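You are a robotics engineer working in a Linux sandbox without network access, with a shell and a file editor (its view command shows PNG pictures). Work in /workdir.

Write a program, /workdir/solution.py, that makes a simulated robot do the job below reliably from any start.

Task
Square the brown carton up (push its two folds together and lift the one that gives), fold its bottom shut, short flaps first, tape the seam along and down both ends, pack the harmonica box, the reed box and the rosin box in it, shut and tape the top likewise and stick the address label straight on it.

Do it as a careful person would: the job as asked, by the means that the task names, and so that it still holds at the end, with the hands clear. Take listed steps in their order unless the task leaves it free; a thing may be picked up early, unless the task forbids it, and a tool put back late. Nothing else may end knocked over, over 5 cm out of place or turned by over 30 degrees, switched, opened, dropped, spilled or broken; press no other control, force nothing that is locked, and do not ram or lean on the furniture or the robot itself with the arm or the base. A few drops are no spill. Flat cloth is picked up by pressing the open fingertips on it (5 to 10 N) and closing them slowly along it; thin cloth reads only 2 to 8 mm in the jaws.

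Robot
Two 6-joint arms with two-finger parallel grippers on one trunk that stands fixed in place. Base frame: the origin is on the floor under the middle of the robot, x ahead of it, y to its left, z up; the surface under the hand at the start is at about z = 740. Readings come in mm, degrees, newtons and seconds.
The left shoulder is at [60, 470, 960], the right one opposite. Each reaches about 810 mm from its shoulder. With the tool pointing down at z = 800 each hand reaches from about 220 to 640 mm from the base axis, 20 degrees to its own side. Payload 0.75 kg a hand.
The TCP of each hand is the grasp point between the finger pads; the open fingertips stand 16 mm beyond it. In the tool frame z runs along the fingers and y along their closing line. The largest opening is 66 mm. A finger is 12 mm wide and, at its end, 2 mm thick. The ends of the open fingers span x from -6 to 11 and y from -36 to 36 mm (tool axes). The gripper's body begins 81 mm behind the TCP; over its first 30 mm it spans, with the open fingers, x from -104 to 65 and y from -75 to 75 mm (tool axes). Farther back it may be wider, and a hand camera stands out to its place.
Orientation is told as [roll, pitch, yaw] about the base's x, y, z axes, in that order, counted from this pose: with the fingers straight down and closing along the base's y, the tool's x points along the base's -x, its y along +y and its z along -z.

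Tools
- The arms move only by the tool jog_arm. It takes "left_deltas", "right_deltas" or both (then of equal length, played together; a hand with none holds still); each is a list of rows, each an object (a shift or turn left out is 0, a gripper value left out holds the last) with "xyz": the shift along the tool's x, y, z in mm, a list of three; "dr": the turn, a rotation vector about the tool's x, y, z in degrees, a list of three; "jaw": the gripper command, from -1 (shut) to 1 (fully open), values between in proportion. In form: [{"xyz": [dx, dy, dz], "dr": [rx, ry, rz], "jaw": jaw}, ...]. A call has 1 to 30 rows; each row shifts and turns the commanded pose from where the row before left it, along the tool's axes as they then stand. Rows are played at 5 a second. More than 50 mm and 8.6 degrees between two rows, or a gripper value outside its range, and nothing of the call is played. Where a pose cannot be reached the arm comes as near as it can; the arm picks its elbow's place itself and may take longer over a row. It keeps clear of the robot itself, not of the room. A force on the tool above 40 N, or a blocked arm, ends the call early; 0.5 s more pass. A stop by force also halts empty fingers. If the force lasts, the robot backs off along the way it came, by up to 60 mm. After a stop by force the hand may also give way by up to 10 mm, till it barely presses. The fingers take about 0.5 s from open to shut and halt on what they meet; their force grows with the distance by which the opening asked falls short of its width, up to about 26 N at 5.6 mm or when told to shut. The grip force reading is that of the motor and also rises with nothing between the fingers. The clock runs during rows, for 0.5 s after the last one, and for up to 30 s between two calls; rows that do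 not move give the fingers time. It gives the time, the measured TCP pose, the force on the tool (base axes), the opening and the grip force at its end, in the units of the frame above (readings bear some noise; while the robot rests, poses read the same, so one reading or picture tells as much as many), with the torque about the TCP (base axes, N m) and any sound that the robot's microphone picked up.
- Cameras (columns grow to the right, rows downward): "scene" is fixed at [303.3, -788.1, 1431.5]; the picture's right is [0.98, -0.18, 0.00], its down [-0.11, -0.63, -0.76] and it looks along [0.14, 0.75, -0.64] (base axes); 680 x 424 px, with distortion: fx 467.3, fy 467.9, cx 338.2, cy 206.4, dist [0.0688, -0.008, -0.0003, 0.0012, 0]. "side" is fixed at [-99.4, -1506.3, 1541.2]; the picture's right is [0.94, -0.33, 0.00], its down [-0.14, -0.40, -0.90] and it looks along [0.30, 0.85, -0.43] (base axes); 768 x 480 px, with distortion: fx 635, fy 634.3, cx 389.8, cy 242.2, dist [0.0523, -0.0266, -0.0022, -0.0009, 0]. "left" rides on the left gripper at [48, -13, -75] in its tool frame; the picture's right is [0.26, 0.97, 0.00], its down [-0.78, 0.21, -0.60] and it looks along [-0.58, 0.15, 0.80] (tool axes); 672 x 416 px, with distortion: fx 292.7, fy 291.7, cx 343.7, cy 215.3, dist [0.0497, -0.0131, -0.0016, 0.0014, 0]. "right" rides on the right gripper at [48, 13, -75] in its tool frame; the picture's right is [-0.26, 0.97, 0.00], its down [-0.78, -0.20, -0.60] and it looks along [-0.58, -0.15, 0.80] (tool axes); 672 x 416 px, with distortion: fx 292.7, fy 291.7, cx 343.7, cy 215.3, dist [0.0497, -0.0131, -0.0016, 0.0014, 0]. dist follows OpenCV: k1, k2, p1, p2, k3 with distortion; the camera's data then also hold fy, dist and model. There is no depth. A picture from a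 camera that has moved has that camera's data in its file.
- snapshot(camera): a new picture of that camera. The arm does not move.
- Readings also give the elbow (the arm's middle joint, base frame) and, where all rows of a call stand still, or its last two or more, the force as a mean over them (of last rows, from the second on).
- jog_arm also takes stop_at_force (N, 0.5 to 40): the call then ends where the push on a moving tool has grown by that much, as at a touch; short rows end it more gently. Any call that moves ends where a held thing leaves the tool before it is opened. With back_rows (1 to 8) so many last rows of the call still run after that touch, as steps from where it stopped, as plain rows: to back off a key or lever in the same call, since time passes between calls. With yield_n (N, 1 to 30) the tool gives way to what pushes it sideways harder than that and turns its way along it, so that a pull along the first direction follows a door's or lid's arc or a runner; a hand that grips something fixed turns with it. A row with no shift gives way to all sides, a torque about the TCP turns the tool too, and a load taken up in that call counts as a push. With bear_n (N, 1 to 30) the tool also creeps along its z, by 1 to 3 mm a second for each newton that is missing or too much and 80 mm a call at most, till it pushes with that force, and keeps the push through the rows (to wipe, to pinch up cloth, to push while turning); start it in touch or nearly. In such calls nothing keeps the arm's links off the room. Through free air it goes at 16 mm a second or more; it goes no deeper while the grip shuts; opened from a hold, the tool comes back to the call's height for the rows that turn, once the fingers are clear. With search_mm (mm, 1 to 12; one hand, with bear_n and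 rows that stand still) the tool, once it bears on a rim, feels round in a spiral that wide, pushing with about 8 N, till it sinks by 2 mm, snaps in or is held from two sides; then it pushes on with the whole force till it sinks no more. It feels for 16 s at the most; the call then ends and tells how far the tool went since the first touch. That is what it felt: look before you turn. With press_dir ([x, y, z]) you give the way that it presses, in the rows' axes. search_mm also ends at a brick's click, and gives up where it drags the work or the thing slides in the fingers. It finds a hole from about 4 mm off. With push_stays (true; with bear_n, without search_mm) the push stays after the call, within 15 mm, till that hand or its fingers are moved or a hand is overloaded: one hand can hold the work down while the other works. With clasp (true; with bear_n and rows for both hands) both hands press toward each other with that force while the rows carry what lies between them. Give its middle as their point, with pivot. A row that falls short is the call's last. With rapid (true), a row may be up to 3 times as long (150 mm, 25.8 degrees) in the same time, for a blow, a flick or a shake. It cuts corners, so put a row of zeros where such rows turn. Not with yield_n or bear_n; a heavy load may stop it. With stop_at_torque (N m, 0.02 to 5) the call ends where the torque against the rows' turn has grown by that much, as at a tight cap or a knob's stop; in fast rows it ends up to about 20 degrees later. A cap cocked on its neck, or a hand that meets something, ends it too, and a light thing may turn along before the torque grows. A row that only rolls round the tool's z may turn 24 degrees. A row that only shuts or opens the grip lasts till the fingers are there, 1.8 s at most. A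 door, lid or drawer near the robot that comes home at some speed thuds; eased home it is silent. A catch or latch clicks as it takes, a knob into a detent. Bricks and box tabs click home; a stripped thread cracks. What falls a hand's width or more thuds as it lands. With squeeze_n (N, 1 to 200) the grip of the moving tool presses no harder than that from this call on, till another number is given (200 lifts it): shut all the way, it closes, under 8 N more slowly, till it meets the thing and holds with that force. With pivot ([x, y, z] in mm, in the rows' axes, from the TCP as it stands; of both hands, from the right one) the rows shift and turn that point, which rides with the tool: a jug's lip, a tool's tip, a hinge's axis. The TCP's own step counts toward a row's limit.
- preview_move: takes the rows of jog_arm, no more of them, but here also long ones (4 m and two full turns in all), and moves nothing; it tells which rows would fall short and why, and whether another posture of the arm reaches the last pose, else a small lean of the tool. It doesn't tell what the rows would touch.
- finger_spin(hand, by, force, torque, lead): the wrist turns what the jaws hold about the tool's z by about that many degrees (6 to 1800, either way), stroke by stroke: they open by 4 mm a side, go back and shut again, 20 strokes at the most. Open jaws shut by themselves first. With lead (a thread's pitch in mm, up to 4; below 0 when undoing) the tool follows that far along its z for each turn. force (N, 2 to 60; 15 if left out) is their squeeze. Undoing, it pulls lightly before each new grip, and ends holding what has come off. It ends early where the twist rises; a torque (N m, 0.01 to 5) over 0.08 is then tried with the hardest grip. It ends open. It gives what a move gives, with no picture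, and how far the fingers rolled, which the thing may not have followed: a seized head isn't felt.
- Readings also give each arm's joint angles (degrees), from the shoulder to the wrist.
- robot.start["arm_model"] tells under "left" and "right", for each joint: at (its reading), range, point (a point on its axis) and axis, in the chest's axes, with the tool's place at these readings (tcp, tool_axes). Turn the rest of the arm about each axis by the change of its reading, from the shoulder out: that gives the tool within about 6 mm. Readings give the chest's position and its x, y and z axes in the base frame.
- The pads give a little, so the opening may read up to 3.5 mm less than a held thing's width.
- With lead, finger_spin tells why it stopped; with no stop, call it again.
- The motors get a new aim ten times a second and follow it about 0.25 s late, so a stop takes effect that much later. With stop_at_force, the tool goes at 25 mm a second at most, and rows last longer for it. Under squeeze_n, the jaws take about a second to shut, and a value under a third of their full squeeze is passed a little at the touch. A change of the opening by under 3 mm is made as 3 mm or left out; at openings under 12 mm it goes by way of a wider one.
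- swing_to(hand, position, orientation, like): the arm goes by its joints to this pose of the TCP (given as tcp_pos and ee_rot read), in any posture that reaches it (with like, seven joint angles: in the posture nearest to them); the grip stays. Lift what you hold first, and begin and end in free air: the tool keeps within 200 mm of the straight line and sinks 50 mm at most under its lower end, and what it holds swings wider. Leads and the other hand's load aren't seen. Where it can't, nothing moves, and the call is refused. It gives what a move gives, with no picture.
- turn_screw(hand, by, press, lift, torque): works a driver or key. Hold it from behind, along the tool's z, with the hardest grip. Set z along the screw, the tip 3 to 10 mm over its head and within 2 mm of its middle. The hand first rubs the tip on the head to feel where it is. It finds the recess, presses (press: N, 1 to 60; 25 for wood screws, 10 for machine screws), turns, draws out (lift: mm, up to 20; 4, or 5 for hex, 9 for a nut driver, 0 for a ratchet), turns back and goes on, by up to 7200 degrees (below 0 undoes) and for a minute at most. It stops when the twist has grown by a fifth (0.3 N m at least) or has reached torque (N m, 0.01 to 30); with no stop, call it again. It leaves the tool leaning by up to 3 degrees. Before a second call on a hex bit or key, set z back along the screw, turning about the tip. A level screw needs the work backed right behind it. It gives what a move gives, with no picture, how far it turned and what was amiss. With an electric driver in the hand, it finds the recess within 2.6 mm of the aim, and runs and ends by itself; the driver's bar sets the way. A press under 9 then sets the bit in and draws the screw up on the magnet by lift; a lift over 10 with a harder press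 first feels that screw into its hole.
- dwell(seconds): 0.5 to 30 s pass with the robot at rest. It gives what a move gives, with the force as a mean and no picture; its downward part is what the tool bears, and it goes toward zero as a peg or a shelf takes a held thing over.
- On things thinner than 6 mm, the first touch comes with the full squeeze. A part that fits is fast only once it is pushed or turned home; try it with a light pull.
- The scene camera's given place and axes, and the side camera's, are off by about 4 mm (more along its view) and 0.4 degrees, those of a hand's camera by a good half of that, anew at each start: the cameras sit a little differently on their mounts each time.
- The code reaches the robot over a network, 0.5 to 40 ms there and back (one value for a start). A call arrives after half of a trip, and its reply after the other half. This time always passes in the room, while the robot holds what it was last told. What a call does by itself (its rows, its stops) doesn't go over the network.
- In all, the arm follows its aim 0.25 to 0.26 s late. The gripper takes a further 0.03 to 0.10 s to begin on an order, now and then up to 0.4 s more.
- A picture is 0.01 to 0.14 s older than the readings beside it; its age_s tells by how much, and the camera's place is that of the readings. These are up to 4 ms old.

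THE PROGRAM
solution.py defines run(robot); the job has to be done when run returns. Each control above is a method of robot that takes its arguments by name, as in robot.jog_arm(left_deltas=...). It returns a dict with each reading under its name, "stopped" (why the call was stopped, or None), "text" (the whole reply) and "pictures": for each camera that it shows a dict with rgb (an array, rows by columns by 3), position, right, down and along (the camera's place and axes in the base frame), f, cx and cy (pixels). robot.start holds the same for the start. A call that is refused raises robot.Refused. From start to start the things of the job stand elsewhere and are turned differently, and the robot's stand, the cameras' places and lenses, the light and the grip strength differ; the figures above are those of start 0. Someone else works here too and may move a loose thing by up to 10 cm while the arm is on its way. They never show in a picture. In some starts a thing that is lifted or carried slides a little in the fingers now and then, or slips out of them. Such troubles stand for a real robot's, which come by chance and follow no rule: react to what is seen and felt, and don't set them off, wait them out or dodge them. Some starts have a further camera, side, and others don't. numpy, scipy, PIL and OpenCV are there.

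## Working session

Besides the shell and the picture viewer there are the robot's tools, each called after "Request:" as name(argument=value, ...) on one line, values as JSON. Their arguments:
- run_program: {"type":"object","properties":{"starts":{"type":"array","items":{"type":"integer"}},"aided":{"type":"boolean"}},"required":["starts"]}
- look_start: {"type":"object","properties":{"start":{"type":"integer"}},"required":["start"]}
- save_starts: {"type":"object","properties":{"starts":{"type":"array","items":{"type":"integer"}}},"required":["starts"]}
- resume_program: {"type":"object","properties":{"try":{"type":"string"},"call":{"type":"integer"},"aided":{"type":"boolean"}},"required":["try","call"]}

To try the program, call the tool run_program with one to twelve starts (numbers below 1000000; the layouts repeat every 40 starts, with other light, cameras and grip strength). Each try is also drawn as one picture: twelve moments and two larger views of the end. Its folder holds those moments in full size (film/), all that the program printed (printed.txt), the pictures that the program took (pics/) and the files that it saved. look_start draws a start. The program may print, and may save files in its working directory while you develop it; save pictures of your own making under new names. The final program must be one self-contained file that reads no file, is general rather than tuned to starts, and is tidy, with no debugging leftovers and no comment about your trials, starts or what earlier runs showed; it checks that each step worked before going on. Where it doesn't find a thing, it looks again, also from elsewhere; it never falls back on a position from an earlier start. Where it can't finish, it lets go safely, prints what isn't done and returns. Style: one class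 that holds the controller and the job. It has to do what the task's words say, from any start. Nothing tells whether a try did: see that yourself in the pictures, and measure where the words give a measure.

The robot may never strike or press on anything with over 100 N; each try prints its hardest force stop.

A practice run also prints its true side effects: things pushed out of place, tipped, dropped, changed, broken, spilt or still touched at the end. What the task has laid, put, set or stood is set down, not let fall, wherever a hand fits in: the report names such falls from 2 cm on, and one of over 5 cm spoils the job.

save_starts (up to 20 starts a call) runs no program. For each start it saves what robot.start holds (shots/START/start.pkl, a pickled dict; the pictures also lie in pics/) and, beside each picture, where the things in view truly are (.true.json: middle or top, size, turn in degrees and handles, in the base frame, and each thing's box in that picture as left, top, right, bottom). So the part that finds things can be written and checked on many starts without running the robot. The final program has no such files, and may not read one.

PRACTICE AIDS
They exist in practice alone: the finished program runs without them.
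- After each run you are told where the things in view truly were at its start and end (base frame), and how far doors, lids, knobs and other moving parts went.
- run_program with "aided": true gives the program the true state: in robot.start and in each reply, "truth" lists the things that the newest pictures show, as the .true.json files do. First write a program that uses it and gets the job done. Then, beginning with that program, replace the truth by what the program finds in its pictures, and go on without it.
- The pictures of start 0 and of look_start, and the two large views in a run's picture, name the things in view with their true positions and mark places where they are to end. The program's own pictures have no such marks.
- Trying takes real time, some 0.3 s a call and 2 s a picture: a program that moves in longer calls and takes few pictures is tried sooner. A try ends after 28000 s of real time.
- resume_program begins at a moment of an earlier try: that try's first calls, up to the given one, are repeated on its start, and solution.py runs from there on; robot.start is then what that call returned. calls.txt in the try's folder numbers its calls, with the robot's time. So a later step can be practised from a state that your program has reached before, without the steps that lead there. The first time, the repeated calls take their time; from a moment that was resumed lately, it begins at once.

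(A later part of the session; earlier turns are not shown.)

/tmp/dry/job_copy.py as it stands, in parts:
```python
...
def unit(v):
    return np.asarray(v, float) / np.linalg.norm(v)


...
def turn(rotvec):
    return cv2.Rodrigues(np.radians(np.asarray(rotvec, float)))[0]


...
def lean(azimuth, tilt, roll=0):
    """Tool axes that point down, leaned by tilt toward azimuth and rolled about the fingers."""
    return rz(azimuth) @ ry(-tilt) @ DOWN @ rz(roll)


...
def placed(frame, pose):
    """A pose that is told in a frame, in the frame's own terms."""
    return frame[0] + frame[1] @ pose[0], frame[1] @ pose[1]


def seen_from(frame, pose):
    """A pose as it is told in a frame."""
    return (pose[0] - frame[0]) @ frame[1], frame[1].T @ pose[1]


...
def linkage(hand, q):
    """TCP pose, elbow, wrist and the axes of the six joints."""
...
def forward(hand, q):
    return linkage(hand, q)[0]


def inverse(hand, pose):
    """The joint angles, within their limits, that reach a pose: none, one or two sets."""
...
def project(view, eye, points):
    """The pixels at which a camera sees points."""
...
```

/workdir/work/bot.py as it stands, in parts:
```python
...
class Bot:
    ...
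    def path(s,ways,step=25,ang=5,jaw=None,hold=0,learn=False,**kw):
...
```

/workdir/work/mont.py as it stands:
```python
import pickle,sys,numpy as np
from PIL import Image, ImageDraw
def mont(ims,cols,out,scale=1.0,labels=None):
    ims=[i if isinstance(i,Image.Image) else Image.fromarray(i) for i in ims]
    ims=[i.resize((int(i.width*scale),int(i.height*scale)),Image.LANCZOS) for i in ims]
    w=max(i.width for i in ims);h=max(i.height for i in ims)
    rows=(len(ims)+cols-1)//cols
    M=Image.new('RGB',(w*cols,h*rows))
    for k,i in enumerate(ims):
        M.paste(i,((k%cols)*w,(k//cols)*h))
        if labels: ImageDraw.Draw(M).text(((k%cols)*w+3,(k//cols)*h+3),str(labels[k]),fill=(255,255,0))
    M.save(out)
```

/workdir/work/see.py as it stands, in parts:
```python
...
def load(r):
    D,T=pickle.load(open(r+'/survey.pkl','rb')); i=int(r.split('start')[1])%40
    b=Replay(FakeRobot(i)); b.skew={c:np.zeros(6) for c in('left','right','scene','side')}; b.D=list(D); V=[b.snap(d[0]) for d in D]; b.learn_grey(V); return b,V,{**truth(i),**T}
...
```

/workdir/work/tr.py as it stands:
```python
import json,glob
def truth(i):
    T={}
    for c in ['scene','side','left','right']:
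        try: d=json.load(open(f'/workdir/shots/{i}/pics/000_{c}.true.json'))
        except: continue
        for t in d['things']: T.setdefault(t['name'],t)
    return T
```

```bash
cd /workdir/work; cat see.py cal4.py cal3.py dev.py; cat ../solution.py; cat ../runs/054_start1/solution.py
```

```text
import sys,os,glob; os.chdir('/tmp/dry'); sys.path.insert(0,'/workdir/work')
from dev import *
from tr import truth
from mont import mont
np.set_printoptions(precision=2)
class Replay(Dev):
    def call(s,name,camera):
        c,p,q=s.D.pop(0); assert c==camera
        if q is not None: s.last[c+'_joint angles']=np.insert(q,2,0)
        return {'pictures':{c:p}}
def load(r):
    D,T=pickle.load(open(r+'/survey.pkl','rb')); i=int(r.split('start')[1])%40
    b=Replay(FakeRobot(i)); b.skew={c:np.zeros(6) for c in('left','right','scene','side')}; b.D=list(D); V=[b.snap(d[0]) for d in D]; b.learn_grey(V); return b,V,{**truth(i),**T}
def draw(b,V,ks,scale=1,cols=2,out='/workdir/work/c1.png'):
    matches,_,(solids,eyes)=b.debug; ims=[]
    for k in ks:
        im=cv2.resize(np.clip(V[k].balanced*150,0,255).astype(np.uint8),None,fx=2,fy=2); 
        im[cv2.resize(V[k].hidden,None,fx=2,fy=2)>0,2]+=40
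        for s in solids:
            i,j,sh=outline(s,eyes[k],4/V[k].focal[0]); C=np.vstack(s)
            if len(i):
                for u in project(V[k],eyes[k],C[i]+sh*(C[j]-C[i])): cv2.circle(im,tuple(np.clip(2*u+.5,-99,9999).round().astype(int).tolist()),0,(0,255,0),-1)
        for t,v,i,j,sh,px,o in matches:
            if v==k:
                for u in px: cv2.circle(im,tuple((2*u+.5).round().astype(int).tolist()),1,(255,0,255),-1)
        ims.append(im)
    mont(ims,cols,out,scale/2)
def terr(th,t,off=(0,0),dy=0,per=360):
    c=vec(*t['centre'])+rz(t['yaw'])@vec(*off,0); return '(%4.1f %4.1f %4.1f a%.2f)'%(*(th.frame[0]-c)[:2],wrap(heading(th.frame[1][:,0])-t['yaw']-dy,per),th.agreement)
if __name__=='__main__':
  for r in sorted(glob.glob('/workdir/runs/055_*')):
    t0=time.time(); b,V,T=load(r)
    c=thing(flat_shape,'brown',(vec(0,0,TABLE),np.eye(3))); s=b.search(c,V,turns=range(0,180,4)); e0=terr(c,T['brown carton'],(85,0),0,180)
    if abs(wrap(heading(c.frame[1][:,0])-T['brown carton']['yaw']))>90: c.frame=c.frame[0],c.frame[1]@rz(180)
    b.fit([c],V,(25,18,10,6,4,3,3),True)
    print(r[-2:],'%.2f'%s,e0,terr(c,T['brown carton'],(85,0)),b.offset['left'],b.offset['right'],'%.2f %d %.0fs'%(np.median(abs(b.debug[1])),len(b.debug[1]),time.time()-t0))
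    if r[-2:]=='60': draw(b,V,(0,2,8,10),1.3)
import sys; sys.path.insert(0,'/workdir/work')
from see import *
def true_things(T,spread=(.3,.3,0,0,0,.3)):
    F=lambda t,off=(0,0,0),dy=0,z=None:(vec(*t['centre'][:2],t['centre'][2] if z is None else z)+rz(t['yaw'])@vec(*off),rz(t['yaw']+dy))
    out=[thing(flat_shape,'brown',F(T['brown carton'],(85,0,0),0,740),spread=spread)]
    for n,c in (('reed box','yellow'),('harmonica box','red'),('rosin box','green')): out.append(thing(box_shape(ITEMS[n]),c,F(T[n],z=740+ITEMS[n][2]/2),spread=spread))
    out.append(thing(gun_shape,'blue',F(T['blue tape gun']),spread=spread)); out.append(thing(label_shape,'white',F(T['address label'],dy=90),spread=spread))
    return out
if __name__=='__main__':
  R={}
  for r in sorted(glob.glob('/workdir/runs/055_*')):
    b,V,T=load(r); th=true_things(T); b.fit(th[:1],V,(25,18,10,6,4),True); b.fit(th,V,(8,4,3,3),True)
    m,res,(S,E)=b.debug; k=0; per=np.zeros((len(th),len(V))); sg=[[] for _ in th]; pv=[[] for _ in V]
    for t,v,i,*_ in m: sg[t]+=list(res[k:k+len(i)]); pv[v]+=list(res[k:k+len(i)]); k+=len(i)
    print(r[-2:],b.offset['left'],b.offset['right'],'med',' '.join('%.2f'%np.median(np.abs(s)) for s in sg),'bias',' '.join('%.2f'%np.median(s) for s in sg),'agr',' '.join('%.1f'%t.agreement for t in th))
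    print('    views',' '.join('%.2f'%np.median(np.abs(s)) for s in pv),b.skew['left'],b.skew['right'])
    R[r]=dict(m=m,S=S,V=[SimpleNamespace(**{k:v for k,v in vars(x).items() if k in('camera','told','read','focal','centre','distortion')}) for x in V],off=b.offset,skew=b.skew)
  pickle.dump(R,open('/tmp/cal4.pkl','wb'))
import sys;sys.path.insert(0,'/workdir/work')
from edge import *
import base
np.set_printoptions(suppress=True,linewidth=200,precision=2)
run=sys.argv[1]
D=pickle.load(open(f'runs/{run}/cal2.pkl','rb'))
def grav(h,q):
    p,R,e,w,ax,pt=fk(h,q,True);z=R[:,2]
    ms=[(0.8,SH[h]+(e-SH[h])*.7,1),(0.75,e+(w-e)*.55,2),(0.75,w+z*85-R[:,0]*15,5)]
    t=np.zeros(6)
    for m,c,l in ms:
        for j in range(l+1): t[j]+=ax[j]@np.cross((c-pt[j])/1000,[0,0,-9.81*m])
    return t
for h in SG:
    E=[d for d in D if d['h']==h]
    for d in E:
        cam=Cam(d['pic']);d['cam']=cam;pr,Rr=d['read'];d['g']=grav(h,d['q'])
        d['rel']=(Rr.T@(cam.p-pr),Rr.T@cam.R)
    cp=np.mean([d['rel'][0] for d in E],0);cR=Rot.from_matrix([d['rel'][1] for d in E]).mean().as_matrix()
    G=dict(off=6,cam=6,comp=6,back=6,err=6,base=3,brot=2,len=2,gain=6,sin=6,cos=6,sagR=1,sagp=1,foc=1,geo=3)
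    def pose(d,x):
        q0=d['q'];q=q0+x['off']+x['comp']*d['g']+x['back']*np.tanh(d['g']/.03)+x['err']*(q0-d['qc'])+x['gain']*q0/100+x['sin']*np.sin(np.radians(q0))+x['cos']*np.cos(np.radians(q0))
        p,R,e,w,_,_=fk(h,q,True);p=p+unit(e-SH[h])*x['len'][0]+unit(w-e)*x['len'][1]
        R=rv(np.cross(R[:,2],[0,0,-1])*x['sagR'])@R@rv(x['cam'][3:]);B=rv([*x['brot'],0])
        return SH[h]+B@(p+R@(cp+x['cam'][:3])-SH[h])+x['base'],B@R@cR
    def res(d,p,R,x):
        P,q,n,I=d['obs'];P=P+(I<8)[:,None]*((P-[390,-250,0])*[x['geo'][0]/135,x['geo'][1]/205,0]+[0,0,x['geo'][2]]);return ((d['cam'].proj(P,p,R)-q)*n).sum(1)
    for names in ['geo','base brot geo','len geo','gain geo','sin cos geo','comp back geo','err geo','sagR geo','base brot len sin cos comp back err geo']:
        ns=['off','cam']+names.split()
        def full(y):
            x={k:np.zeros(n) for k,n in G.items()};i=0
            for k in ns: x[k]=y[i:i+G[k]];i+=G[k]
            return x
        def f(y): x=full(y);return np.concatenate([res(d,*pose(d,x),x) for d in E]+[y*.5])
        r=least_squares(f,np.zeros(sum(G[k] for k in ns)),loss='soft_l1',f_scale=.7);x=full(r.x)
        print(h,'med %.3f'%np.median(abs(r.fun)),*[f'{k}{x[k]}' for k in ns])
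import sys,os,pickle,time
sys.path.insert(0,'/workdir/work')
os.system('cat /workdir/work/src/*.py > job_copy.py'); sys.path.insert(0,os.getcwd())
from job_copy import *
import job_copy
np.set_printoptions(suppress=True,linewidth=200,precision=1)
LOG=open('log.txt','w')
def log(*a): print(*a,file=LOG,flush=True)
CAL={1:{'right':vec(-.3,0,.2,.86,-.69,-2.65),'left':vec(.53,.28,-.65,-.79,.15,.86)}}
C=('scene','side')
class Dev(Packer):
    def __init__(s,robot,state=None,cal=None):
        s.n=0; s.truth={}
        if state:
            st=robot.start; robot0=FakeRobot(1); super().__init__(robot0); s.robot=robot
        else: super().__init__(robot)
        if cal:
            s.offset={h:CAL[cal][h].copy() for h in HANDS}; s.aimed={h:s.joints(h) for h in HANDS}
        if state:
            if not state.startswith('/'):
                import glob; r,n=state.split('/'); state=glob.glob(f'/workdir/runs/{r}_*/{n}.pkl')[0]
            s.__dict__.update(pickle.load(open(state,'rb')))
            s.room={k:[v] if isinstance(v,tuple) else v for k,v in s.room.items()}
    def save(s,name):
        d={k:v for k,v in s.__dict__.items() if k!='robot'}; d['last']={k:v for k,v in s.last.items() if k not in('pictures','truth')}
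        pickle.dump(d,open(name+'.pkl','wb')); log('SAVED',name,'call',s.n)
    def call(s,name,**k):
        s.n+=1; r=super().call(name,**k)
        if r.get('stopped'): log('  STOP',r['stopped'][:160])
        for ln in r.get('text','').splitlines():
            if any(w in ln.lower() for w in ('sound','heard','microphone')): log('  SOUND',ln[:200])
        if name=='snapshot': s.truth.update({t['name'].replace('brown carton ',''):t for t in r.get('truth',[])})
        return r
    def note(s,*a): log('  ',*a)
    def say(s,tag='',hs=HANDS):
        log(tag,'#%d t=%.0f'%(s.n,s.last['clock']),*['%s p%s e%s F%s g%.1f'%(h[0].upper(),s.pose(h)[0].round().astype(int),s.miss(h),np.round(s.last[h+'_force']).astype(int),s.gap(h)) for h in hs])
    def show(s,tag='',cams=C,hs=HANDS):
        s.truth={}
        for c in cams: s.call('snapshot',camera=c)
        s.say(tag,hs); T=s.truth; c=T.get('brown carton',{})
        log('     carton',c.get('centre'),c.get('yaw'),c.get('tilt'),' '.join('%s=%d'%(''.join(w[0] for w in k.split()),t['now']) for k,t in sorted(T.items()) if 'now' in t and t['now'] and k!='back wall'))
    def room1(s):
        s.room.update(feeder=block((535,70,778),(150,120,76)),gun=blocks((vec(414,-586,769),rz(10)),*GUN_BOXES),leaflet=block((770,-260,890),(240,340,300)),
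            harmonica=block((274,33,755),(115,40,30),102),reed=block((369,109,753),(85,52,26),-75),rosin=block((513,178,754),(55,45,28),156))
class FakeRobot:
    Refused=KeyError
    def __init__(s,i=1): s.start=pickle.load(open(f'/workdir/shots/{i}/start.pkl','rb'))
class Dry(Dev):
    quiet=False
    def call(s,name,**k):
        for h in HANDS:
            rows=k.get(h+'_deltas') or [{}]
            if 'jaw' in rows[-1]: s.last[h+'_finger_gap']=(rows[-1]['jaw']+1)*33
            q=s.aimed[h]-s.offset[h]; p,R=forward(h,q); s.last[h+'_joint angles']=np.insert(q,2,0); s.last[h+'_tcp_pos']=p
            s.last[h+'_ee_rot']=Rotation.from_matrix(R@DOWN.T).as_euler('xyz',degrees=True)
        s.last['clock']+=.5+.2*max(len(k.get(h+'_deltas',[])) for h in HANDS)
        return {'stopped':None}
    def note(s,*a):
        if not s.quiet: print('  ',*a)
    def show(s,*a,**k): s.truth={}
    def save(s,*a): pass
def explain(b,hand,poses,ignore=()):
    for p in poses:
        w=p[0]-HAND*p[1][:,2]-SHOULDER[hand]
        print(p[0].round(),round(np.linalg.norm(w)),[(q.round(),round(b.clearance(hand,q,ignore,None,False))) for q in inverse(hand,p)])
def _choose(s,hand,way,options,**k):
    options=list(options)
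    try: return Packer.choose(s,hand,way,options,**k)
    except RuntimeError:
        if not s.quiet:
            o=max(options,key=lambda o:(s.rate(hand,way(*o),**k)[0],sum(bool(inverse(hand,p)) for p in way(*o)))); print(o); explain(s,hand,way(*o),k.get('ignore',()))
        raise
Dry.choose=_choose
def _both(s,way,options,common=((),),**k):
    try: return Packer.ready_both(s,way,options,common,**k)
    except RuntimeError:
        if not s.quiet:
            for hand in HANDS:
                R=[(s.rate(hand,way(hand,*o),**k)[0],sum(bool(inverse(hand,p)) for p in way(hand,*o)),o) for o in [(*c,*o) for c in common for o in options[hand]]]; R.sort(reverse=True)
                print(hand,[(round(r[0]),r[2]) for r in R[:6]])
                if R[0][0]<0: explain(s,hand,way(hand,*R[0][2]),k.get('ignore',()))
        raise
Dry.ready_both=_both
def true_top(s,p,yaw):
    c=s.truth.get('brown carton')
    if not c or 'inside' not in s.truth: return p,rz(yaw)
    return vec(*s.truth['inside']['top'][:2],p[2]),rz(yaw+wrap(c['yaw']-yaw,180))
Dev.true_top=true_top
def true_gun(s):
    """corrects on_gun from the truth"""
    t=s.truth.get('blue tape gun')
    if not t: return
    p,R=s.pose(RIGHT); c=R.T@(vec(*t['centre'])-p); h=R.T@(vec(*t['handles'][0])-p)
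    G=s.on_gun[1].T  # gun axes in tool
    a,bb=unit(G@vec(-93.4,-17,0)),unit(h-c); G=turn(np.degrees(np.cross(a,bb)))@G
    new=(-G.T@c,G.T); old=s.on_gun
    log('   on_gun',new[0],turn_between(old[1],new[1]),'roller moved in tool',(ROLLER-new[0])@new[1]-(ROLLER-old[0])@old[1])
    s.on_gun=new
def roller(s,top):
    p,R=s.pose(RIGHT); r=p+R@((ROLLER-s.on_gun[0])@s.on_gun[1]); log('     roller',(r-top[0])@top[1],[ (k,t) for k,t in s.truth.items() if 'tape' in k and 'gun' not in k])
Dev.true_gun=true_gun; Dev.roller=roller
def true_item(s,name):
    t=s.truth.get(name) or s.memo[name]
    return vec(*t['centre']),rz(t['yaw'])
Dev.true_item=true_item
GUNF=(vec(414,-586,769),rz(10))
def tt(b,top):
    top=b.true_top(top[0],heading(top[1][:,0])); log('TOP',top[0],round(heading(top[1][:,0]))); return top
def room(b,top,h): b.room['carton']=block((*top[0][:2],(740+top[0][2]+h)/2),(247,177,top[0][2]+h-740),heading(top[1][:,0]))
def park(b): b.travel(RIGHT,inverse(RIGHT,(vec(380,-520,1020),lean(0,20,0)))[0])
def _swing(s,hand,target):
    s.aimed[hand]=target; return Packer.swing(s,hand,target)
Dry.swing=_swing
def why(b,hand,poses,ignore=('carton',),other=None,gap=None):
    out=[]
    if not all(inverse(hand,p) for p in poses): return 'unreach %s'%[i for i,p in enumerate(poses) if not inverse(hand,p)]
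    for first in inverse(hand,poses[0]):
        f=b.chain({hand:poses[1:]},{hand:first},60,15)
        if not f: out.append('jump'); continue
        P=np.array(f[0][hand]); names=list(b.room)
        cl={n:min(b.clearance(hand,q,[m for m in names if m!=n],None,False,gap) for q in P) for n in names if n not in ignore}
        cl['self']=min(b.clearance(hand,q,names,None,False,gap) for q in P)-.01
        if other is not None: cl['other']=min(b.clearance(hand,q,names,other,False,gap) for q in P)
        n=min(cl,key=cl.get)
        out.append('q4 %d..%d q5 %d..%d q6 %d..%d q3>%d q2<%d %s %d first %d'%(P[:,3].min(),P[:,3].max(),P[:,4].min(),P[:,4].max(),P[:,5].min(),P[:,5].max(),P[:,2].min(),P[:,1].max(),n,cl[n],b.clearance(hand,first,(),other,True,gap)))
    return out
def _choose(s,hand,way,options,**k):
    options=list(options)
    try: return Packer.choose(s,hand,way,options,**k)
    except RuntimeError:
        if not s.quiet:
            for o in sorted(options,key=lambda o:-s.rate(hand,way(*o),**k)[0])[:6]: print('  ',hand,o,why(s,hand,way(*o),**{'ignore':(),**k}))
        raise
Dry.choose=_choose
def _both(s,way,options,common=((),),**k):
    try: return Packer.ready_both(s,way,options,common,**k)
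    except RuntimeError:
        if not s.quiet:
            for hand in HANDS:
                for o in sorted([(*c,*o) for c in common for o in options[hand]],key=lambda o:-s.rate(hand,way(hand,*o),**k)[0])[:4]: print('  ',hand,o,why(s,hand,way(hand,*o),**k))
        raise
Dry.ready_both=_both
import sys; sys.path.insert(0,'/workdir/work')
from dev import *
SURVEY = {LEFT: ((72, 18, 71, -38, 67, -122), (71, 30, 49, -51, 104, -137), (51, 20, 97, 98, 28, 14), (37, 46, 42, 42, 90, -33),
                 (13, 21, 92, 84, 62, 101), (-7, 8, 88, 51, 99, 29), (-6, -16, 116, 42, 56, 131)),
          RIGHT: ((67, 34, 58, -24, 101, 100), (76, 7, 104, -54, 86, -85), (56, -5, 140, -74, 62, -67), (-18, 12, 130, 71, 88, -11),
                  (-48, -1, 97, 53, 90, 103), (-57, -27, 134, 56, 61, 91), (-35, -23, 108, -1, 77, -139))}
REST={h:vec(0,-30,115,0,70,0) for h in HANDS}
def run(robot):
    b=Dev(robot); D=[]
    b.room['low']=block((500,0,780),(900,1500,80)); b.room['far']=block((820,-250,880),(400,700,300))
    def snap(c):
        r=b.call('snapshot',camera=c)
        if 'pictures' in r: D.append((c,r['pictures'][c],b.joints(c) if c in HANDS else None))
    b.travel(RIGHT,REST[RIGHT])
    for h in HANDS:
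        for q in SURVEY[h]:
            b.travel(h,vec(*q)); snap(h); b.say('',(h,))
        b.travel(h,REST[h])
    for c in ('scene','side'):
        if c in robot.start['pictures']: snap(c)
    pickle.dump((D,b.truth),open('survey.pkl','wb'))
import sys; sys.path.insert(0,'/workdir/work')
from dev import *
def run(robot):
    b=Dev(robot,'053/s16')
    top=(vec(426,-114,842.5),rz(-46))
    def sh(tag,cams=('scene','side')):
        b.show(tag,cams); t=b.truth.get('address label')
        if t: log('    label',(vec(*t['centre'])-top[0])@top[1],t['yaw'],t['tilt'],t['foot_top_z'])
    b.take_label((vec(463,70,815),rz(0))); sh('held')
    def lay(side,tilt,roll,h,back=0):
        tool=lean(0,tilt,roll)
        return placed(top,(vec(-42-back,42*side,4+h)-tool@vec(2,0,16),tool))
    def press(az,tilt,roll,x,y,h=0,f=0):
        return pressing(RIGHT,placed(top,tip_at((x,y,2+h),lean(az,tilt,roll))),-f*UP)
    o,q=b.choose(LEFT,lambda *o:[lay(*o,95),lay(*o,0),lay(*o,4,40)],itertools.product((1,-1),(60,55),(90,-90)),ignore=('carton',))
    b.travel(LEFT,q); y=42*o[0]
    sh('over'); b.save('s1')
    for h in (70,55,40,25,10,0):
        b.go(LEFT,lay(*o,h),step=5); sh('h%d'%h)
    b.grip({RIGHT:0})
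    r,q=b.choose(RIGHT,lambda *r:[press(*r,30,y,50),press(*r,30,y)],itertools.product((90,135,180),(20,35),(0,90,-90,180)),ignore=('carton',),other=b.other_arm(RIGHT))
    b.travel(RIGHT,q); b.go(RIGHT,press(*r,30,y),press(*r,30,y,0,6),step=6); sh('pressed',('scene','side','left'))
    b.call('jog_arm',left_deltas=[{'jaw':-0.7}]); b.go(LEFT,lay(*o,4),hold=2); sh('open',('scene','side','left'))
    for back in (10,20,40):
        b.go(LEFT,lay(*o,4,back),step=4); sh('back',('scene','side','left'))
    b.go(LEFT,lay(*o,80,90)); b.go(RIGHT,press(*r,30,y,60)); sh('free',('scene','side','left'))
    b.save('s2')
```

```bash
cd /workdir/work; ls /tmp/cal4.pkl; cat > cal5.py <<'E'
import sys; sys.path.insert(0,'/workdir/work')
from see import *
R=pickle.load(open('/tmp/cal4.pkl','rb'))
def grav(h,q):
    (p,Rr),e,w,ax=linkage(h,q); z=Rr[:,2]; S=SHOULDER[h]; pt=[S,S,e,w,w,w]
    ms=[(0.8,S+(e-S)*.7,1),(0.75,e+(w-e)*.55,2),(0.75,w+z*85-Rr[:,0]*15,5)]
    t=np.zeros(6)
    for m,c,l in ms:
        for j in range(l+1): t[j]+=ax[j]@np.cross((c-pt[j])/1000,[0,0,-9.81*m])
    return t
SUR = {LEFT: ((0,-30,115,0,70,0),(72, 18, 71, -38, 67, -122), (71, 30, 49, -51, 104, -137), (51, 20, 97, 98, 28, 14), (37, 46, 42, 42, 90, -33),
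                 (13, 21, 92, 84, 62, 101), (-7, 8, 88, 51, 99, 29), (-6, -16, 116, 42, 56, 131)),
          RIGHT: ((0,-30,115,0,70,0),(67, 34, 58, -24, 101, 100), (76, 7, 104, -54, 86, -85), (56, -5, 140, -74, 62, -67), (-18, 12, 130, 71, 88, -11),
                  (-48, -1, 97, 53, 90, 103), (-57, -27, 134, 56, 61, 91), (-35, -23, 108, -1, 77, -139))}
G=dict(off=(6,2),cam=(6,vec(3,3,3,.4,.4,.4)),comp=(6,.5),back=(6,.5),dirn=(6,.5),base=(3,3),brot=(2,.5),len=(2,2),gain=(6,1),sin=(6,1),cos=(6,1),sagR=(1,1),foc=(2,.01),bias=(6,1),tool=(6,vec(3,3,3,2,2,2)))
def go(r,h,names,show=True):
    D=R[r]; V=D['V']; idx=[v for v,x in enumerate(V) if x.camera==h]
    obs={}
    for v in idx:
        ms=[m for m in D['m'] if m[1]==v]
        P=np.vstack([np.vstack(D['S'][t])[i]+sh*(np.vstack(D['S'][t])[j]-np.vstack(D['S'][t])[i]) for t,_,i,j,sh,px,o in ms])
        obs[v]=P,np.vstack([m[5] for m in ms]),np.vstack([m[6] for m in ms]),np.concatenate([[m[0]]*len(m[2]) for m in ms]).astype(int)
    g={v:grav(h,V[v].read) for v in idx}; dirn={v:np.sign(vec(*SUR[h][k+1])-SUR[h][k]) for k,v in enumerate(idx)}
    rel={v:seen_from(forward(h,V[v].read),V[v].told) for v in idx}
    ns=['off','cam','bias']+names.split()
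    def full(y):
        x={k:np.zeros(n) for k,(n,s) in G.items()};i=0
        for k in ns: x[k]=y[i:i+G[k][0]]*G[k][1];i+=G[k][0]
        return x
    def res(v,x):
        q0=V[v].read; q=q0+x['off']+x['comp']*g[v]+x['back']*np.tanh(g[v]/.03)+x['dirn']*dirn[v]+x['gain']*q0/100+x['sin']*np.sin(np.radians(q0))+x['cos']*np.cos(np.radians(q0))
        (p,A),e,w,_=linkage(h,q); S=SHOULDER[h]; p=p+unit(e-S)*x['len'][0]+unit(w-e)*x['len'][1]
        A=turn(np.cross(A[:,2],[0,0,-1])*x['sagR'])@A; B=turn([*x['brot'],0]); pose=S+B@(p-S)+x['base'],B@A
        eye=placed(placed(pose,rel[v]),(x['cam'][:3],turn(x['cam'][3:])))
        P,px,o,t=obs[v]; u=project(V[v],eye,P); u=V[v].centre+(u-V[v].centre)*(1+x['foc'])
        return ((u-px)*o).sum(1)-x['bias'][t]
    def f(y): x=full(y); return np.concatenate([res(v,x) for v in idx]+[y*.5])
    s=least_squares(f,np.zeros(sum(G[k][0] for k in ns)),loss='soft_l1',f_scale=.5); x=full(s.x)
    if show: print(r[-2:],h[0],'med %.3f'%np.median(abs(s.fun)),*[f'{k}{x[k]}' for k in ns])
    return np.median(abs(s.fun)),x
if __name__=='__main__':
  for names in ['','comp','back','dirn','base brot','len','gain','sin cos','sagR','foc']:
    print('%-10s'%names,' '.join('%.2f'%go(r,h,names,False)[0] for r in list(R)[:7] for h in HANDS),flush=True)
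E
time python3 cal5.py
```

```text
/tmp/cal4.pkl
           0.67 0.49 0.43 0.54 0.62 0.51 0.32 0.38 0.32 0.45 0.62 0.69 0.43 0.47
comp       0.44 0.38 0.42 0.36 0.47 0.42 0.31 0.35 0.31 0.35 0.56 0.70 0.40 0.36
back       0.50 0.41 0.41 0.33 0.62 0.47 0.31 0.36 0.32 0.37 0.57 0.71 0.45 0.36
dirn       0.42 0.45 0.39 0.49 0.43 0.35 0.26 0.33 0.30 0.40 0.41 0.48 0.40 0.40
base brot  0.37 0.40 0.39 0.32 0.48 0.43 0.23 0.29 0.28 0.34 0.50 0.50 0.34 0.27
len        0.51 0.39 0.42 0.38 0.66 0.48 0.32 0.37 0.30 0.37 0.58 0.68 0.40 0.44
gain       0.43 0.39 0.39 0.42 0.47 0.38 0.29 0.33 0.30 0.35 0.46 0.68 0.36 0.37
sin cos    0.43 0.31 0.35 0.34 0.38 0.37 0.22 0.28 0.28 0.32 0.47 0.50 0.34 0.35
sagR       0.68 0.45 0.44 0.41 0.61 0.48 0.31 0.35 0.31 0.43 0.60 0.70 0.46 0.34
foc        0.61 0.48 0.42 0.45 0.59 0.50 0.32 0.35 0.32 0.45 0.54 0.69 0.42 0.42
real	0m52.309s
user	1m42.662s
sys	0m0.198s
```

```bash
cd /workdir/work; cat > /tmp/a.py <<'E'
import sys; sys.path.insert(0,'/workdir/work')
from cal5 import *
G['base']=(3,10); G['brot']=(2,2)
for r in R:
    for h in HANDS: go(r,h,'base brot')
    D,T=pickle.load(open(r+'/survey.pkl','rb')); T0=truth(int(r[-2:])%40)
    print('   ',[ (n,vec(*T[n]['centre'])-T0[n]['centre'],round(T[n]['yaw']-T0[n]['yaw'],1)) for n in ('brown carton','reed box','address label') if n in T and n in T0])
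E
python3 /tmp/a.py 2>&1 | sed 's/array//g' | cut -c1-230
```

```text
40 l med 0.372 off[ 1.02  0.45 -0.03 -2.36  0.88  2.49] cam[-1.12 -1.22  0.93 -0.11  0.16 -0.08] bias[-0.27  0.35  0.39  0.52  0.79 -0.33] base[ 4.05 -0.16  2.04] brot[ 0.11 -0.16]
40 r med 0.400 off[-0.13 -0.63  0.75  0.28  0.89  2.18] cam[-0.14 -1.27  4.01 -0.17 -0.05  0.03] bias[-0.23  0.48  0.47  0.37  0.25 -0.35] base[ 3.39 -0.67  1.27] brot[-0.01  0.15]
    [('brown carton', ([0., 0., 0.]), 0.0), ('reed box', ([0., 0., 0.]), 0.0), ('address label', ([0., 0., 0.]), 0.0)]
42 l med 0.388 off[ 1.97  0.43 -0.5  -4.92 -0.52  4.63] cam[ 0.93 -1.57 -2.87  0.02  0.02 -0.16] bias[-0.03  0.45  0.37  0.5   0.78 -0.38] base[-0.78 -1.51 -0.28] brot[ 0.17 -0.12]
42 r med 0.318 off[-0.91 -0.12  0.31  2.35  1.44  1.97] cam[-0.36 -1.34 -4.17 -0.28 -0.08 -0.1 ] bias[-0.28  0.58  0.41  0.64  0.2  -0.6 ] base[ 1.56 -1.2  -0.32] brot[ 0.05 -0.3 ]
    [('brown carton', ([0., 0., 0.]), 0.0), ('reed box', ([0., 0., 0.]), 0.0), ('address label', ([0., 0., 0.]), 0.0)]
46 l med 0.474 off[-0.44 -0.    0.08  1.76  1.9  -1.81] cam[-0.61 -0.57  0.51 -0.12 -0.12  0.05] bias[ 0.    0.51  0.31  0.46  1.09 -0.28] base[ 6.68  0.62 -1.82] brot[-0.1  -0.06]
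46 r med 0.426 off[ 0.3  -0.15  0.14  0.68 -0.43  6.25] cam[ 0.87 -3.37  4.02 -0.07  0.04  0.14] bias[-0.22  0.43  0.52  0.52  0.42  0.1 ] base[ 0.94 -1.55 -0.24] brot[-0.14  0.05]
    [('brown carton', ([0., 0., 0.]), 0.0), ('reed box', ([0., 0., 0.]), 0.0), ('address label', ([0., 0., 0.]), 0.0)]
48 l med 0.231 off[ 1.07 -0.15 -0.18 -3.22  0.64 -0.37] cam[-1.42  0.01 -2.07 -0.05  0.27  0.14] bias[-0.08  0.36  0.29  0.34  0.55 -0.26] base[ 1.34 -3.29 -0.01] brot[0.24 0.33]
48 r med 0.289 off[ 0.19 -0.3  -0.13 -0.83  1.05  2.56] cam[ 1.65  3.83  7.18 -0.17 -0.08 -0.14] bias[-0.14  0.52  0.32  0.39  0.37 -0.21] base[1.82 1.7  0.35] brot[-0.24  0.3 ]
    [('brown carton', ([0., 0., 0.]), 0.0), ('reed box', ([0., 0., 0.]), 0.0), ('address label', ([0., 0., 0.]), 0.0)]
50 l med 0.280 off[-0.18  0.28 -0.53  1.07  0.34  0.84] cam[ 0.1   0.38 -0.61 -0.08  0.04  0.11] bias[-0.01  0.31  0.65  0.47  0.94 -0.39] base[-0.08  0.08  1.43] brot[-0.05  0.2 ]
50 r med 0.336 off[ 0.47 -0.18  0.51 -1.36  0.33 -4.19] cam[ 0.28  2.02  1.28  0.06 -0.06 -0.01] bias[ 0.01  0.45  0.55  0.51  0.91 -0.33] base[ 1.9   0.1  -0.22] brot[-0.12 -0.1 ]
    [('brown carton', ([0., 0., 0.]), 0.0), ('reed box', ([0., 0., 0.]), 0.0), ('address label', ([0., 0., 0.]), 0.0)]
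54 l med 0.503 off[ 1.3  -0.41  0.49 -3.32 -1.34  1.67] cam[-0.18 -2.   -7.25 -0.13  0.16 -0.15] bias[-0.27  0.5   0.47  0.56  0.88 -0.1 ] base[-0.09 -3.78 -2.2 ] brot[-0.01  0.14]
54 r med 0.498 off[ 0.47 -0.3   0.28 -1.4   2.33 -0.05] cam[-2.49 -1.81  1.17 -0.16 -0.19 -0.13] bias[-0.27  0.63  0.3   0.5   0.26 -0.33] base[ 7.57 -0.97 -0.82] brot[-0.33  0.05]
    [('brown carton', ([0., 0., 0.]), 0.0), ('reed box', ([0., 0., 0.]), 0.0), ('address label', ([0., 0., 0.]), 0.0)]
59 l med 0.338 off[-0.36 -0.14 -0.08  1.03 -0.68  0.43] cam[-1.7   3.55  0.62  0.1  -0.05  0.02] bias[ 0.02  0.13  0.38  0.38  0.85 -0.3 ] base[-2.79 -0.35 -0.47] brot[-0.08  0.11]
59 r med 0.273 off[ 0.69 -0.78 -0.04 -1.7   0.82  3.29] cam[-0.97 -0.93  0.93 -0.26  0.05  0.18] bias[-0.13  0.54  0.39  0.45  0.68 -0.26] base[ 4.02  0.84 -0.35] brot[-0.19  0.7 ]
    [('brown carton', ([0., 0., 0.]), 0.0), ('reed box', ([0., 0., 0.]), 0.0), ('address label', ([0., 0., 0.]), 0.0)]
60 l med 0.273 off[-0.67  0.11  0.53  1.71 -0.62 -2.2 ] cam[-1.31 -0.39 -2.11 -0.1  -0.24  0.04] bias[ 0.22  0.49  0.44  0.49  0.87 -0.23] base[-0.44  0.01 -0.99] brot[-0.27 -0.38]
60 r med 0.366 off[ 0.25 -0.19 -0.02 -0.1  -1.47 -0.52] cam[-0.12  4.23 -7.05  0.03  0.25 -0.04] bias[ 0.05  0.68  0.62  0.54  0.54 -0.29] base[-1.98  0.26 -0.74] brot[-0.09  0.16]
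    [('brown carton', ([0., 0., 0.]), 0.0), ('reed box', ([0., 0., 0.]), 0.0), ('address label', ([0., 0., 0.]), 0.0)]
61 l med 0.498 off[-0.18  0.18  0.11  0.89  1.81 -1.13] cam[ 0.37  0.63 -3.18 -0.55  0.05  0.16] bias[-0.05  0.19  1.54  0.3   0.8  -0.04] base[ 7.78 -0.53 -2.12] brot[-0.33 -0.16]
61 r med 0.496 off[ 0.67 -0.4   0.64 -1.16  0.3   0.01] cam[-0.07 -1.57 -6.38 -0.27 -0.01  0.17] bias[-0.46  0.39  1.36  0.5   0.38 -0.55] base[ 3.7   0.04 -1.8 ] brot[-0.27 -0.21]
    [('brown carton', ([0., 0., 0.]), 0.0), ('reed box', ([0., 0., 0.]), 0.0), ('address label', ([0., 0., 0.]), 0.0)]
65 l med 0.383 off[-0.47  0.1   0.03  2.14 -3.67 -0.21] cam[-0.61  1.12 -2.89  0.14  0.16 -0.08] bias[-0.25 -0.01  0.91  0.34  0.81 -0.4 ] base[-9.72 -0.05  2.27] brot[ 0.23 -0.13]
65 r med 0.320 off[ 0.61 -0.2   0.52 -1.76 -0.89 -3.16] cam[-0.78 -0.68 -0.31 -0.03  0.07 -0.08] bias[-0.12  0.49  0.59  0.86  0.45 -0.59] base[-0.97  0.15 -1.1 ] brot[-0.05 -0.28]
    [('brown carton', ([0., 0., 0.]), 0.0), ('reed box', ([0., 0., 0.]), 0.0), ('address label', ([0., 0., 0.]), 0.0)]
76 l med 0.350 off[ 0.13  0.17  0.38 -0.51  1.33 -2.24] cam[-2.58 -0.39 -4.48 -0.17  0.16 -0.11] bias[-0.01  0.47  0.53  0.33  0.84 -0.38] base[ 5.46 -1.32 -0.3 ] brot[ 0.04 -0.36]
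76 r med 0.379 off[ 0.06  0.23 -0.1   0.51  0.6   3.57] cam[-0.4  -0.78  4.06 -0.26  0.27  0.16] bias[-0.26  0.38  0.55  0.32  0.51 -0.23] base[ 0.22 -1.22  0.06] brot[-0.09 -0.31]
    [('brown carton', ([0., 0., 0.]), 0.0), ('reed box', ([0., 0., 0.]), 0.0), ('address label', ([0., 0., 0.]), 0.0)]
79 l med 0.279 off[ 0.15  0.25 -0.18  0.04 -1.05 -1.85] cam[-2.57 -1.24  0.91 -0.35 -0.09 -0.04] bias[-0.19  0.81  0.17  0.57  1.16 -0.43] base[-2.57  0.27  1.31] brot[-0.08  0.03]
79 r med 0.338 off[-2.29  0.04  0.15  6.45  0.5   2.58] cam[ 0.89  0.41  1.77 -0.21 -0.17  0.  ] bias[-0.08  0.44  0.41  0.24  0.21 -0.12] base[ 1.25 -2.18  0.01] brot[ 0.16 -0.14]
    [('brown carton', ([0., 0., 0.]), 0.0), ('reed box', ([0., 0., 0.]), 0.0), ('address label', ([0., 0., 0.]), 0.0)]
```

```bash
cd /workdir/work; cat > /tmp/a.py <<'E'
import sys; sys.path.insert(0,'/workdir/work')
from cal5 import *
G['base']=(3,6); G['off']=(6,3); G['cam']=(6,vec(2.3,2.3,4.5,.25,.25,.25))
keep={}
for names in ['','brot','comp','back','dirn','len','gain','sin cos','sagR','foc']:
    o=[go(r,h,'base '+names,False) for r in list(R) for h in HANDS]
    print('%-8s'%names,' '.join('%2d'%(100*a[0]) for a in o),'%.3f'%np.mean([a[0] for a in o]),flush=True)
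    for k in names.split():
        X=np.array([a[1][k] for a in o]); print('      ',k,'L',X[::2].mean(0),'R',X[1::2].mean(0),'sd',X.std(0))
E
OMP_NUM_THREADS=1 python3 /tmp/a.py 2>&1 | sed 's/array//g' | cut -c1-230
```

```text
         36 39 41 35 47 46 27 33 31 33 50 51 36 39 32 37 52 52 43 35 36 39 28 40 0.395
brot     37 39 38 31 47 42 23 29 27 33 50 49 33 27 27 36 49 49 38 31 35 38 27 33 0.367
       brot L [-0.01 -0.04] R [-0.11  0.  ] sd [0.16 0.25]
comp     33 34 41 31 41 40 23 30 28 32 49 43 32 33 29 36 43 50 39 35 33 39 27 35 0.362
       comp L [ 0.    0.01  0.15 -0.06 -0.09 -0.97] R [ 0.    0.   -0.08  0.26  0.33 -0.44] sd [0.   0.03 0.17 0.37 0.32 1.61]
back     36 36 41 33 41 39 24 31 29 32 51 46 36 35 32 36 44 46 42 33 36 37 27 33 0.370
       back L [-0.    0.    0.    0.01  0.01 -0.03] R [-0.   -0.01  0.01  0.07  0.03  0.  ] sd [0.   0.01 0.01 0.11 0.02 0.07]
dirn     32 33 39 33 37 28 22 29 29 32 39 40 34 37 29 34 44 38 41 33 36 39 27 31 0.344
       dirn L [-0.03  0.01  0.01 -0.02 -0.05 -0.09] R [-0.04 -0.   -0.04 -0.01 -0.07 -0.05] sd [0.04 0.05 0.06 0.04 0.06 0.08]
len      34 38 41 34 48 46 27 32 30 33 50 44 34 37 32 37 52 52 42 33 36 37 28 39 0.386
       len L [-0.1  -0.17] R [-0.59 -0.35] sd [1.05 0.91]
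gain     34 37 40 32 40 35 24 30 28 30 43 42 30 35 29 37 43 48 40 33 33 39 27 34 0.355
       gain L [-0.17 -0.19 -0.06 -0.13 -0.29 -0.03] R [-0.17 -0.12 -0.13 -0.03 -0.26 -0.05] sd [0.22 0.46 0.3  0.16 0.27 0.06]
sin cos  35 28 36 32 31 31 20 27 28 27 43 35 30 34 24 31 39 39 35 33 31 38 26 28 0.322
       sin L [ 0.02 -0.04  0.15 -0.11  0.26 -0.03] R [-0.1   0.02 -0.16  0.07 -1.83 -0.05] sd [0.22 0.31 0.66 0.16 1.67 0.1 ]
       cos L [ 0.15 -0.21 -0.09  0.06  0.25  0.02] R [ 0.3   0.5   0.26 -0.02 -0.09 -0.19] sd [0.37 0.94 0.4  0.2  0.43 0.18]
sagR     38 38 42 33 46 41 23 33 29 32 49 47 37 35 28 34 50 53 41 35 37 39 28 40 0.383
       sagR L [0.01] R [0.18] sd [0.2]
foc      35 37 42 34 48 44 27 31 30 32 50 51 37 36 32 37 49 52 41 35 34 39 27 37 0.386
       foc L [0. 0.] R [0. 0.] sd [0. 0.]
```

```bash
cd /workdir/work; cat > /tmp/a.py <<'E'
import sys; sys.path.insert(0,'/workdir/work')
from cal5 import *
G['base']=(3,6); G['off']=(6,3); G['cam']=(6,vec(2.3,2.3,4.5,.25,.25,.25))
X={h:[go(r,h,'base',False)[1] for r in R] for h in HANDS}
pickle.dump(X,open('/tmp/X.pkl','wb'))
for h in HANDS:
    A=np.array([np.r_[x['off'],x['base']] for x in X[h]]); print(h,A.mean(0),A.std(0), 'cam',np.std([x['cam'] for x in X[h]],0))
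    for x0 in (250,350,450,550):
        row=[]
        for y in (-500,-350,-200,-50,100,250,400):
            qs=inverse(h,(vec(x0,y,790),lean(0,0)))
            if not qs: row.append(' '*14); continue
            E=np.array([forward(h,qs[0]+x['off'])[0]+x['base']-forward(h,qs[0])[0] for x in X[h]])
            row.append('%4.1f %4.1f %4.1f'%tuple(np.sqrt((E**2).mean(0))))
        print(x0,' | '.join(row))
A=np.array([np.r_[x['off'],x['base']]*(1,1,1,1,1,1,1,SIDE[h],1) for h in HANDS for x in X[h]]); print(np.corrcoef(A.T))
print(np.mean([x['bias'] for h in HANDS for x in X[h]],0))
E
OMP_NUM_THREADS=1 python3 /tmp/a.py 2>&1 | sed 's/array//g' | cut -c1-230
```

```text
left [ 0.28  0.1   0.01 -0.47 -0.08  0.03  0.93 -0.8   0.2 ] [0.82 0.31 0.36 2.3  1.51 2.04 4.85 1.28 1.91] cam [1.16 1.4  2.37 0.18 0.09 0.09]
250                |                |                |  3.3  5.6  1.3 |  2.4  5.5  1.1 |  1.5  4.7  1.2 |  1.7  2.4  1.4
350                |                |                |  2.7  5.3  1.4 |  1.6  5.0  1.2 |  1.0  4.1  1.1 |  1.6  2.2  1.2
450                |                |                |                |  1.2  4.6  1.3 |  0.9  3.7  1.2 |  1.6  2.4  1.1
550                |                |                |                |                |  0.9  3.5  1.3 |  1.5  2.6  1.2
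right [ 0.03 -0.25  0.28  0.16  0.44  1.16  2.14 -0.8  -0.86] [0.8  0.2  0.29 2.23 0.97 2.85 2.42 0.77 1.56] cam [1.25 2.26 4.26 0.14 0.13 0.11]
250  2.2  0.5  1.3 |  1.6  3.4  1.3 |  1.1  4.8  1.1 |  1.7  5.0  1.2 |  2.4  4.6  1.5 |                |               
350  2.2  0.6  1.2 |  1.7  2.7  1.1 |  1.0  4.1  1.1 |  1.2  4.5  1.3 |                |                |               
450  2.1  0.9  1.1 |  1.7  2.3  1.1 |  1.1  3.5  1.2 |  1.1  4.0  1.4 |                |                |               
550  1.9  1.3  1.2 |  1.6  2.3  1.3 |  1.0  3.2  1.4 |                |                |                |               
[[ 1.    0.15 -0.17 -0.98 -0.09  0.11  0.01  0.53 -0.38]
 [ 0.15  1.   -0.68 -0.11 -0.16  0.07 -0.19  0.11  0.61]
 [-0.17 -0.68  1.    0.12  0.11 -0.34  0.36 -0.13 -0.04]
 [-0.98 -0.11  0.12  1.    0.02 -0.03 -0.05 -0.58  0.38]
 [-0.09 -0.16  0.11  0.02  1.    0.03  0.9  -0.2  -0.17]
 [ 0.11  0.07 -0.34 -0.03  0.03  1.   -0.11 -0.18 -0.1 ]
 [ 0.01 -0.19  0.36 -0.05  0.9  -0.11  1.   -0.15 -0.11]
 [ 0.53  0.11 -0.13 -0.58 -0.2  -0.18 -0.15  1.   -0.26]
 [-0.38  0.61 -0.04  0.38 -0.17 -0.1  -0.11 -0.26  1.  ]]
[-0.13  0.45  0.56  0.47  0.67 -0.3 ]
```

```bash
cd /workdir/work; cat > /tmp/a.py <<'E'
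import sys; sys.path.insert(0,'/workdir/work')
from see import *
b,V,T=load('/workdir/runs/055_start60')
mont([np.clip(v.balanced*150,0,255).astype(np.uint8) for v in V[:15]],4,'/workdir/work/c1.png',.7)
print({k:(t['centre'],t.get('yaw'),t.get('size')) for k,t in T.items() if 'flap' not in k and 'wall' not in k})
E
python3 /tmp/a.py; cat mont.py tr.py
```

```text
import pickle,sys,numpy as np
from PIL import Image, ImageDraw
def mont(ims,cols,out,scale=1.0,labels=None):
    ims=[i if isinstance(i,Image.Image) else Image.fromarray(i) for i in ims]
    ims=[i.resize((int(i.width*scale),int(i.height*scale)),Image.LANCZOS) for i in ims]
    w=max(i.width for i in ims);h=max(i.height for i in ims)
    rows=(len(ims)+cols-1)//cols
    M=Image.new('RGB',(w*cols,h*rows))
    for k,i in enumerate(ims):
        M.paste(i,((k%cols)*w,(k//cols)*h))
        if labels: ImageDraw.Draw(M).text(((k%cols)*w+3,(k//cols)*h+3),str(labels[k]),fill=(255,255,0))
    M.save(out)
import json,glob
def truth(i):
    T={}
    for c in ['scene','side','left','right']:
        try: d=json.load(open(f'/workdir/shots/{i}/pics/000_{c}.true.json'))
        except: continue
        for t in d['things']: T.setdefault(t['name'],t)
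    return TTraceback (most recent call last):
  File "/tmp/a.py", line 5, in <module>
    print({k:(t['centre'],t.get('yaw'),t.get('size')) for k,t in T.items() if 'flap' not in k and 'wall' not in k})
              ~^^^^^^^^^^
KeyError: 'centre'
```

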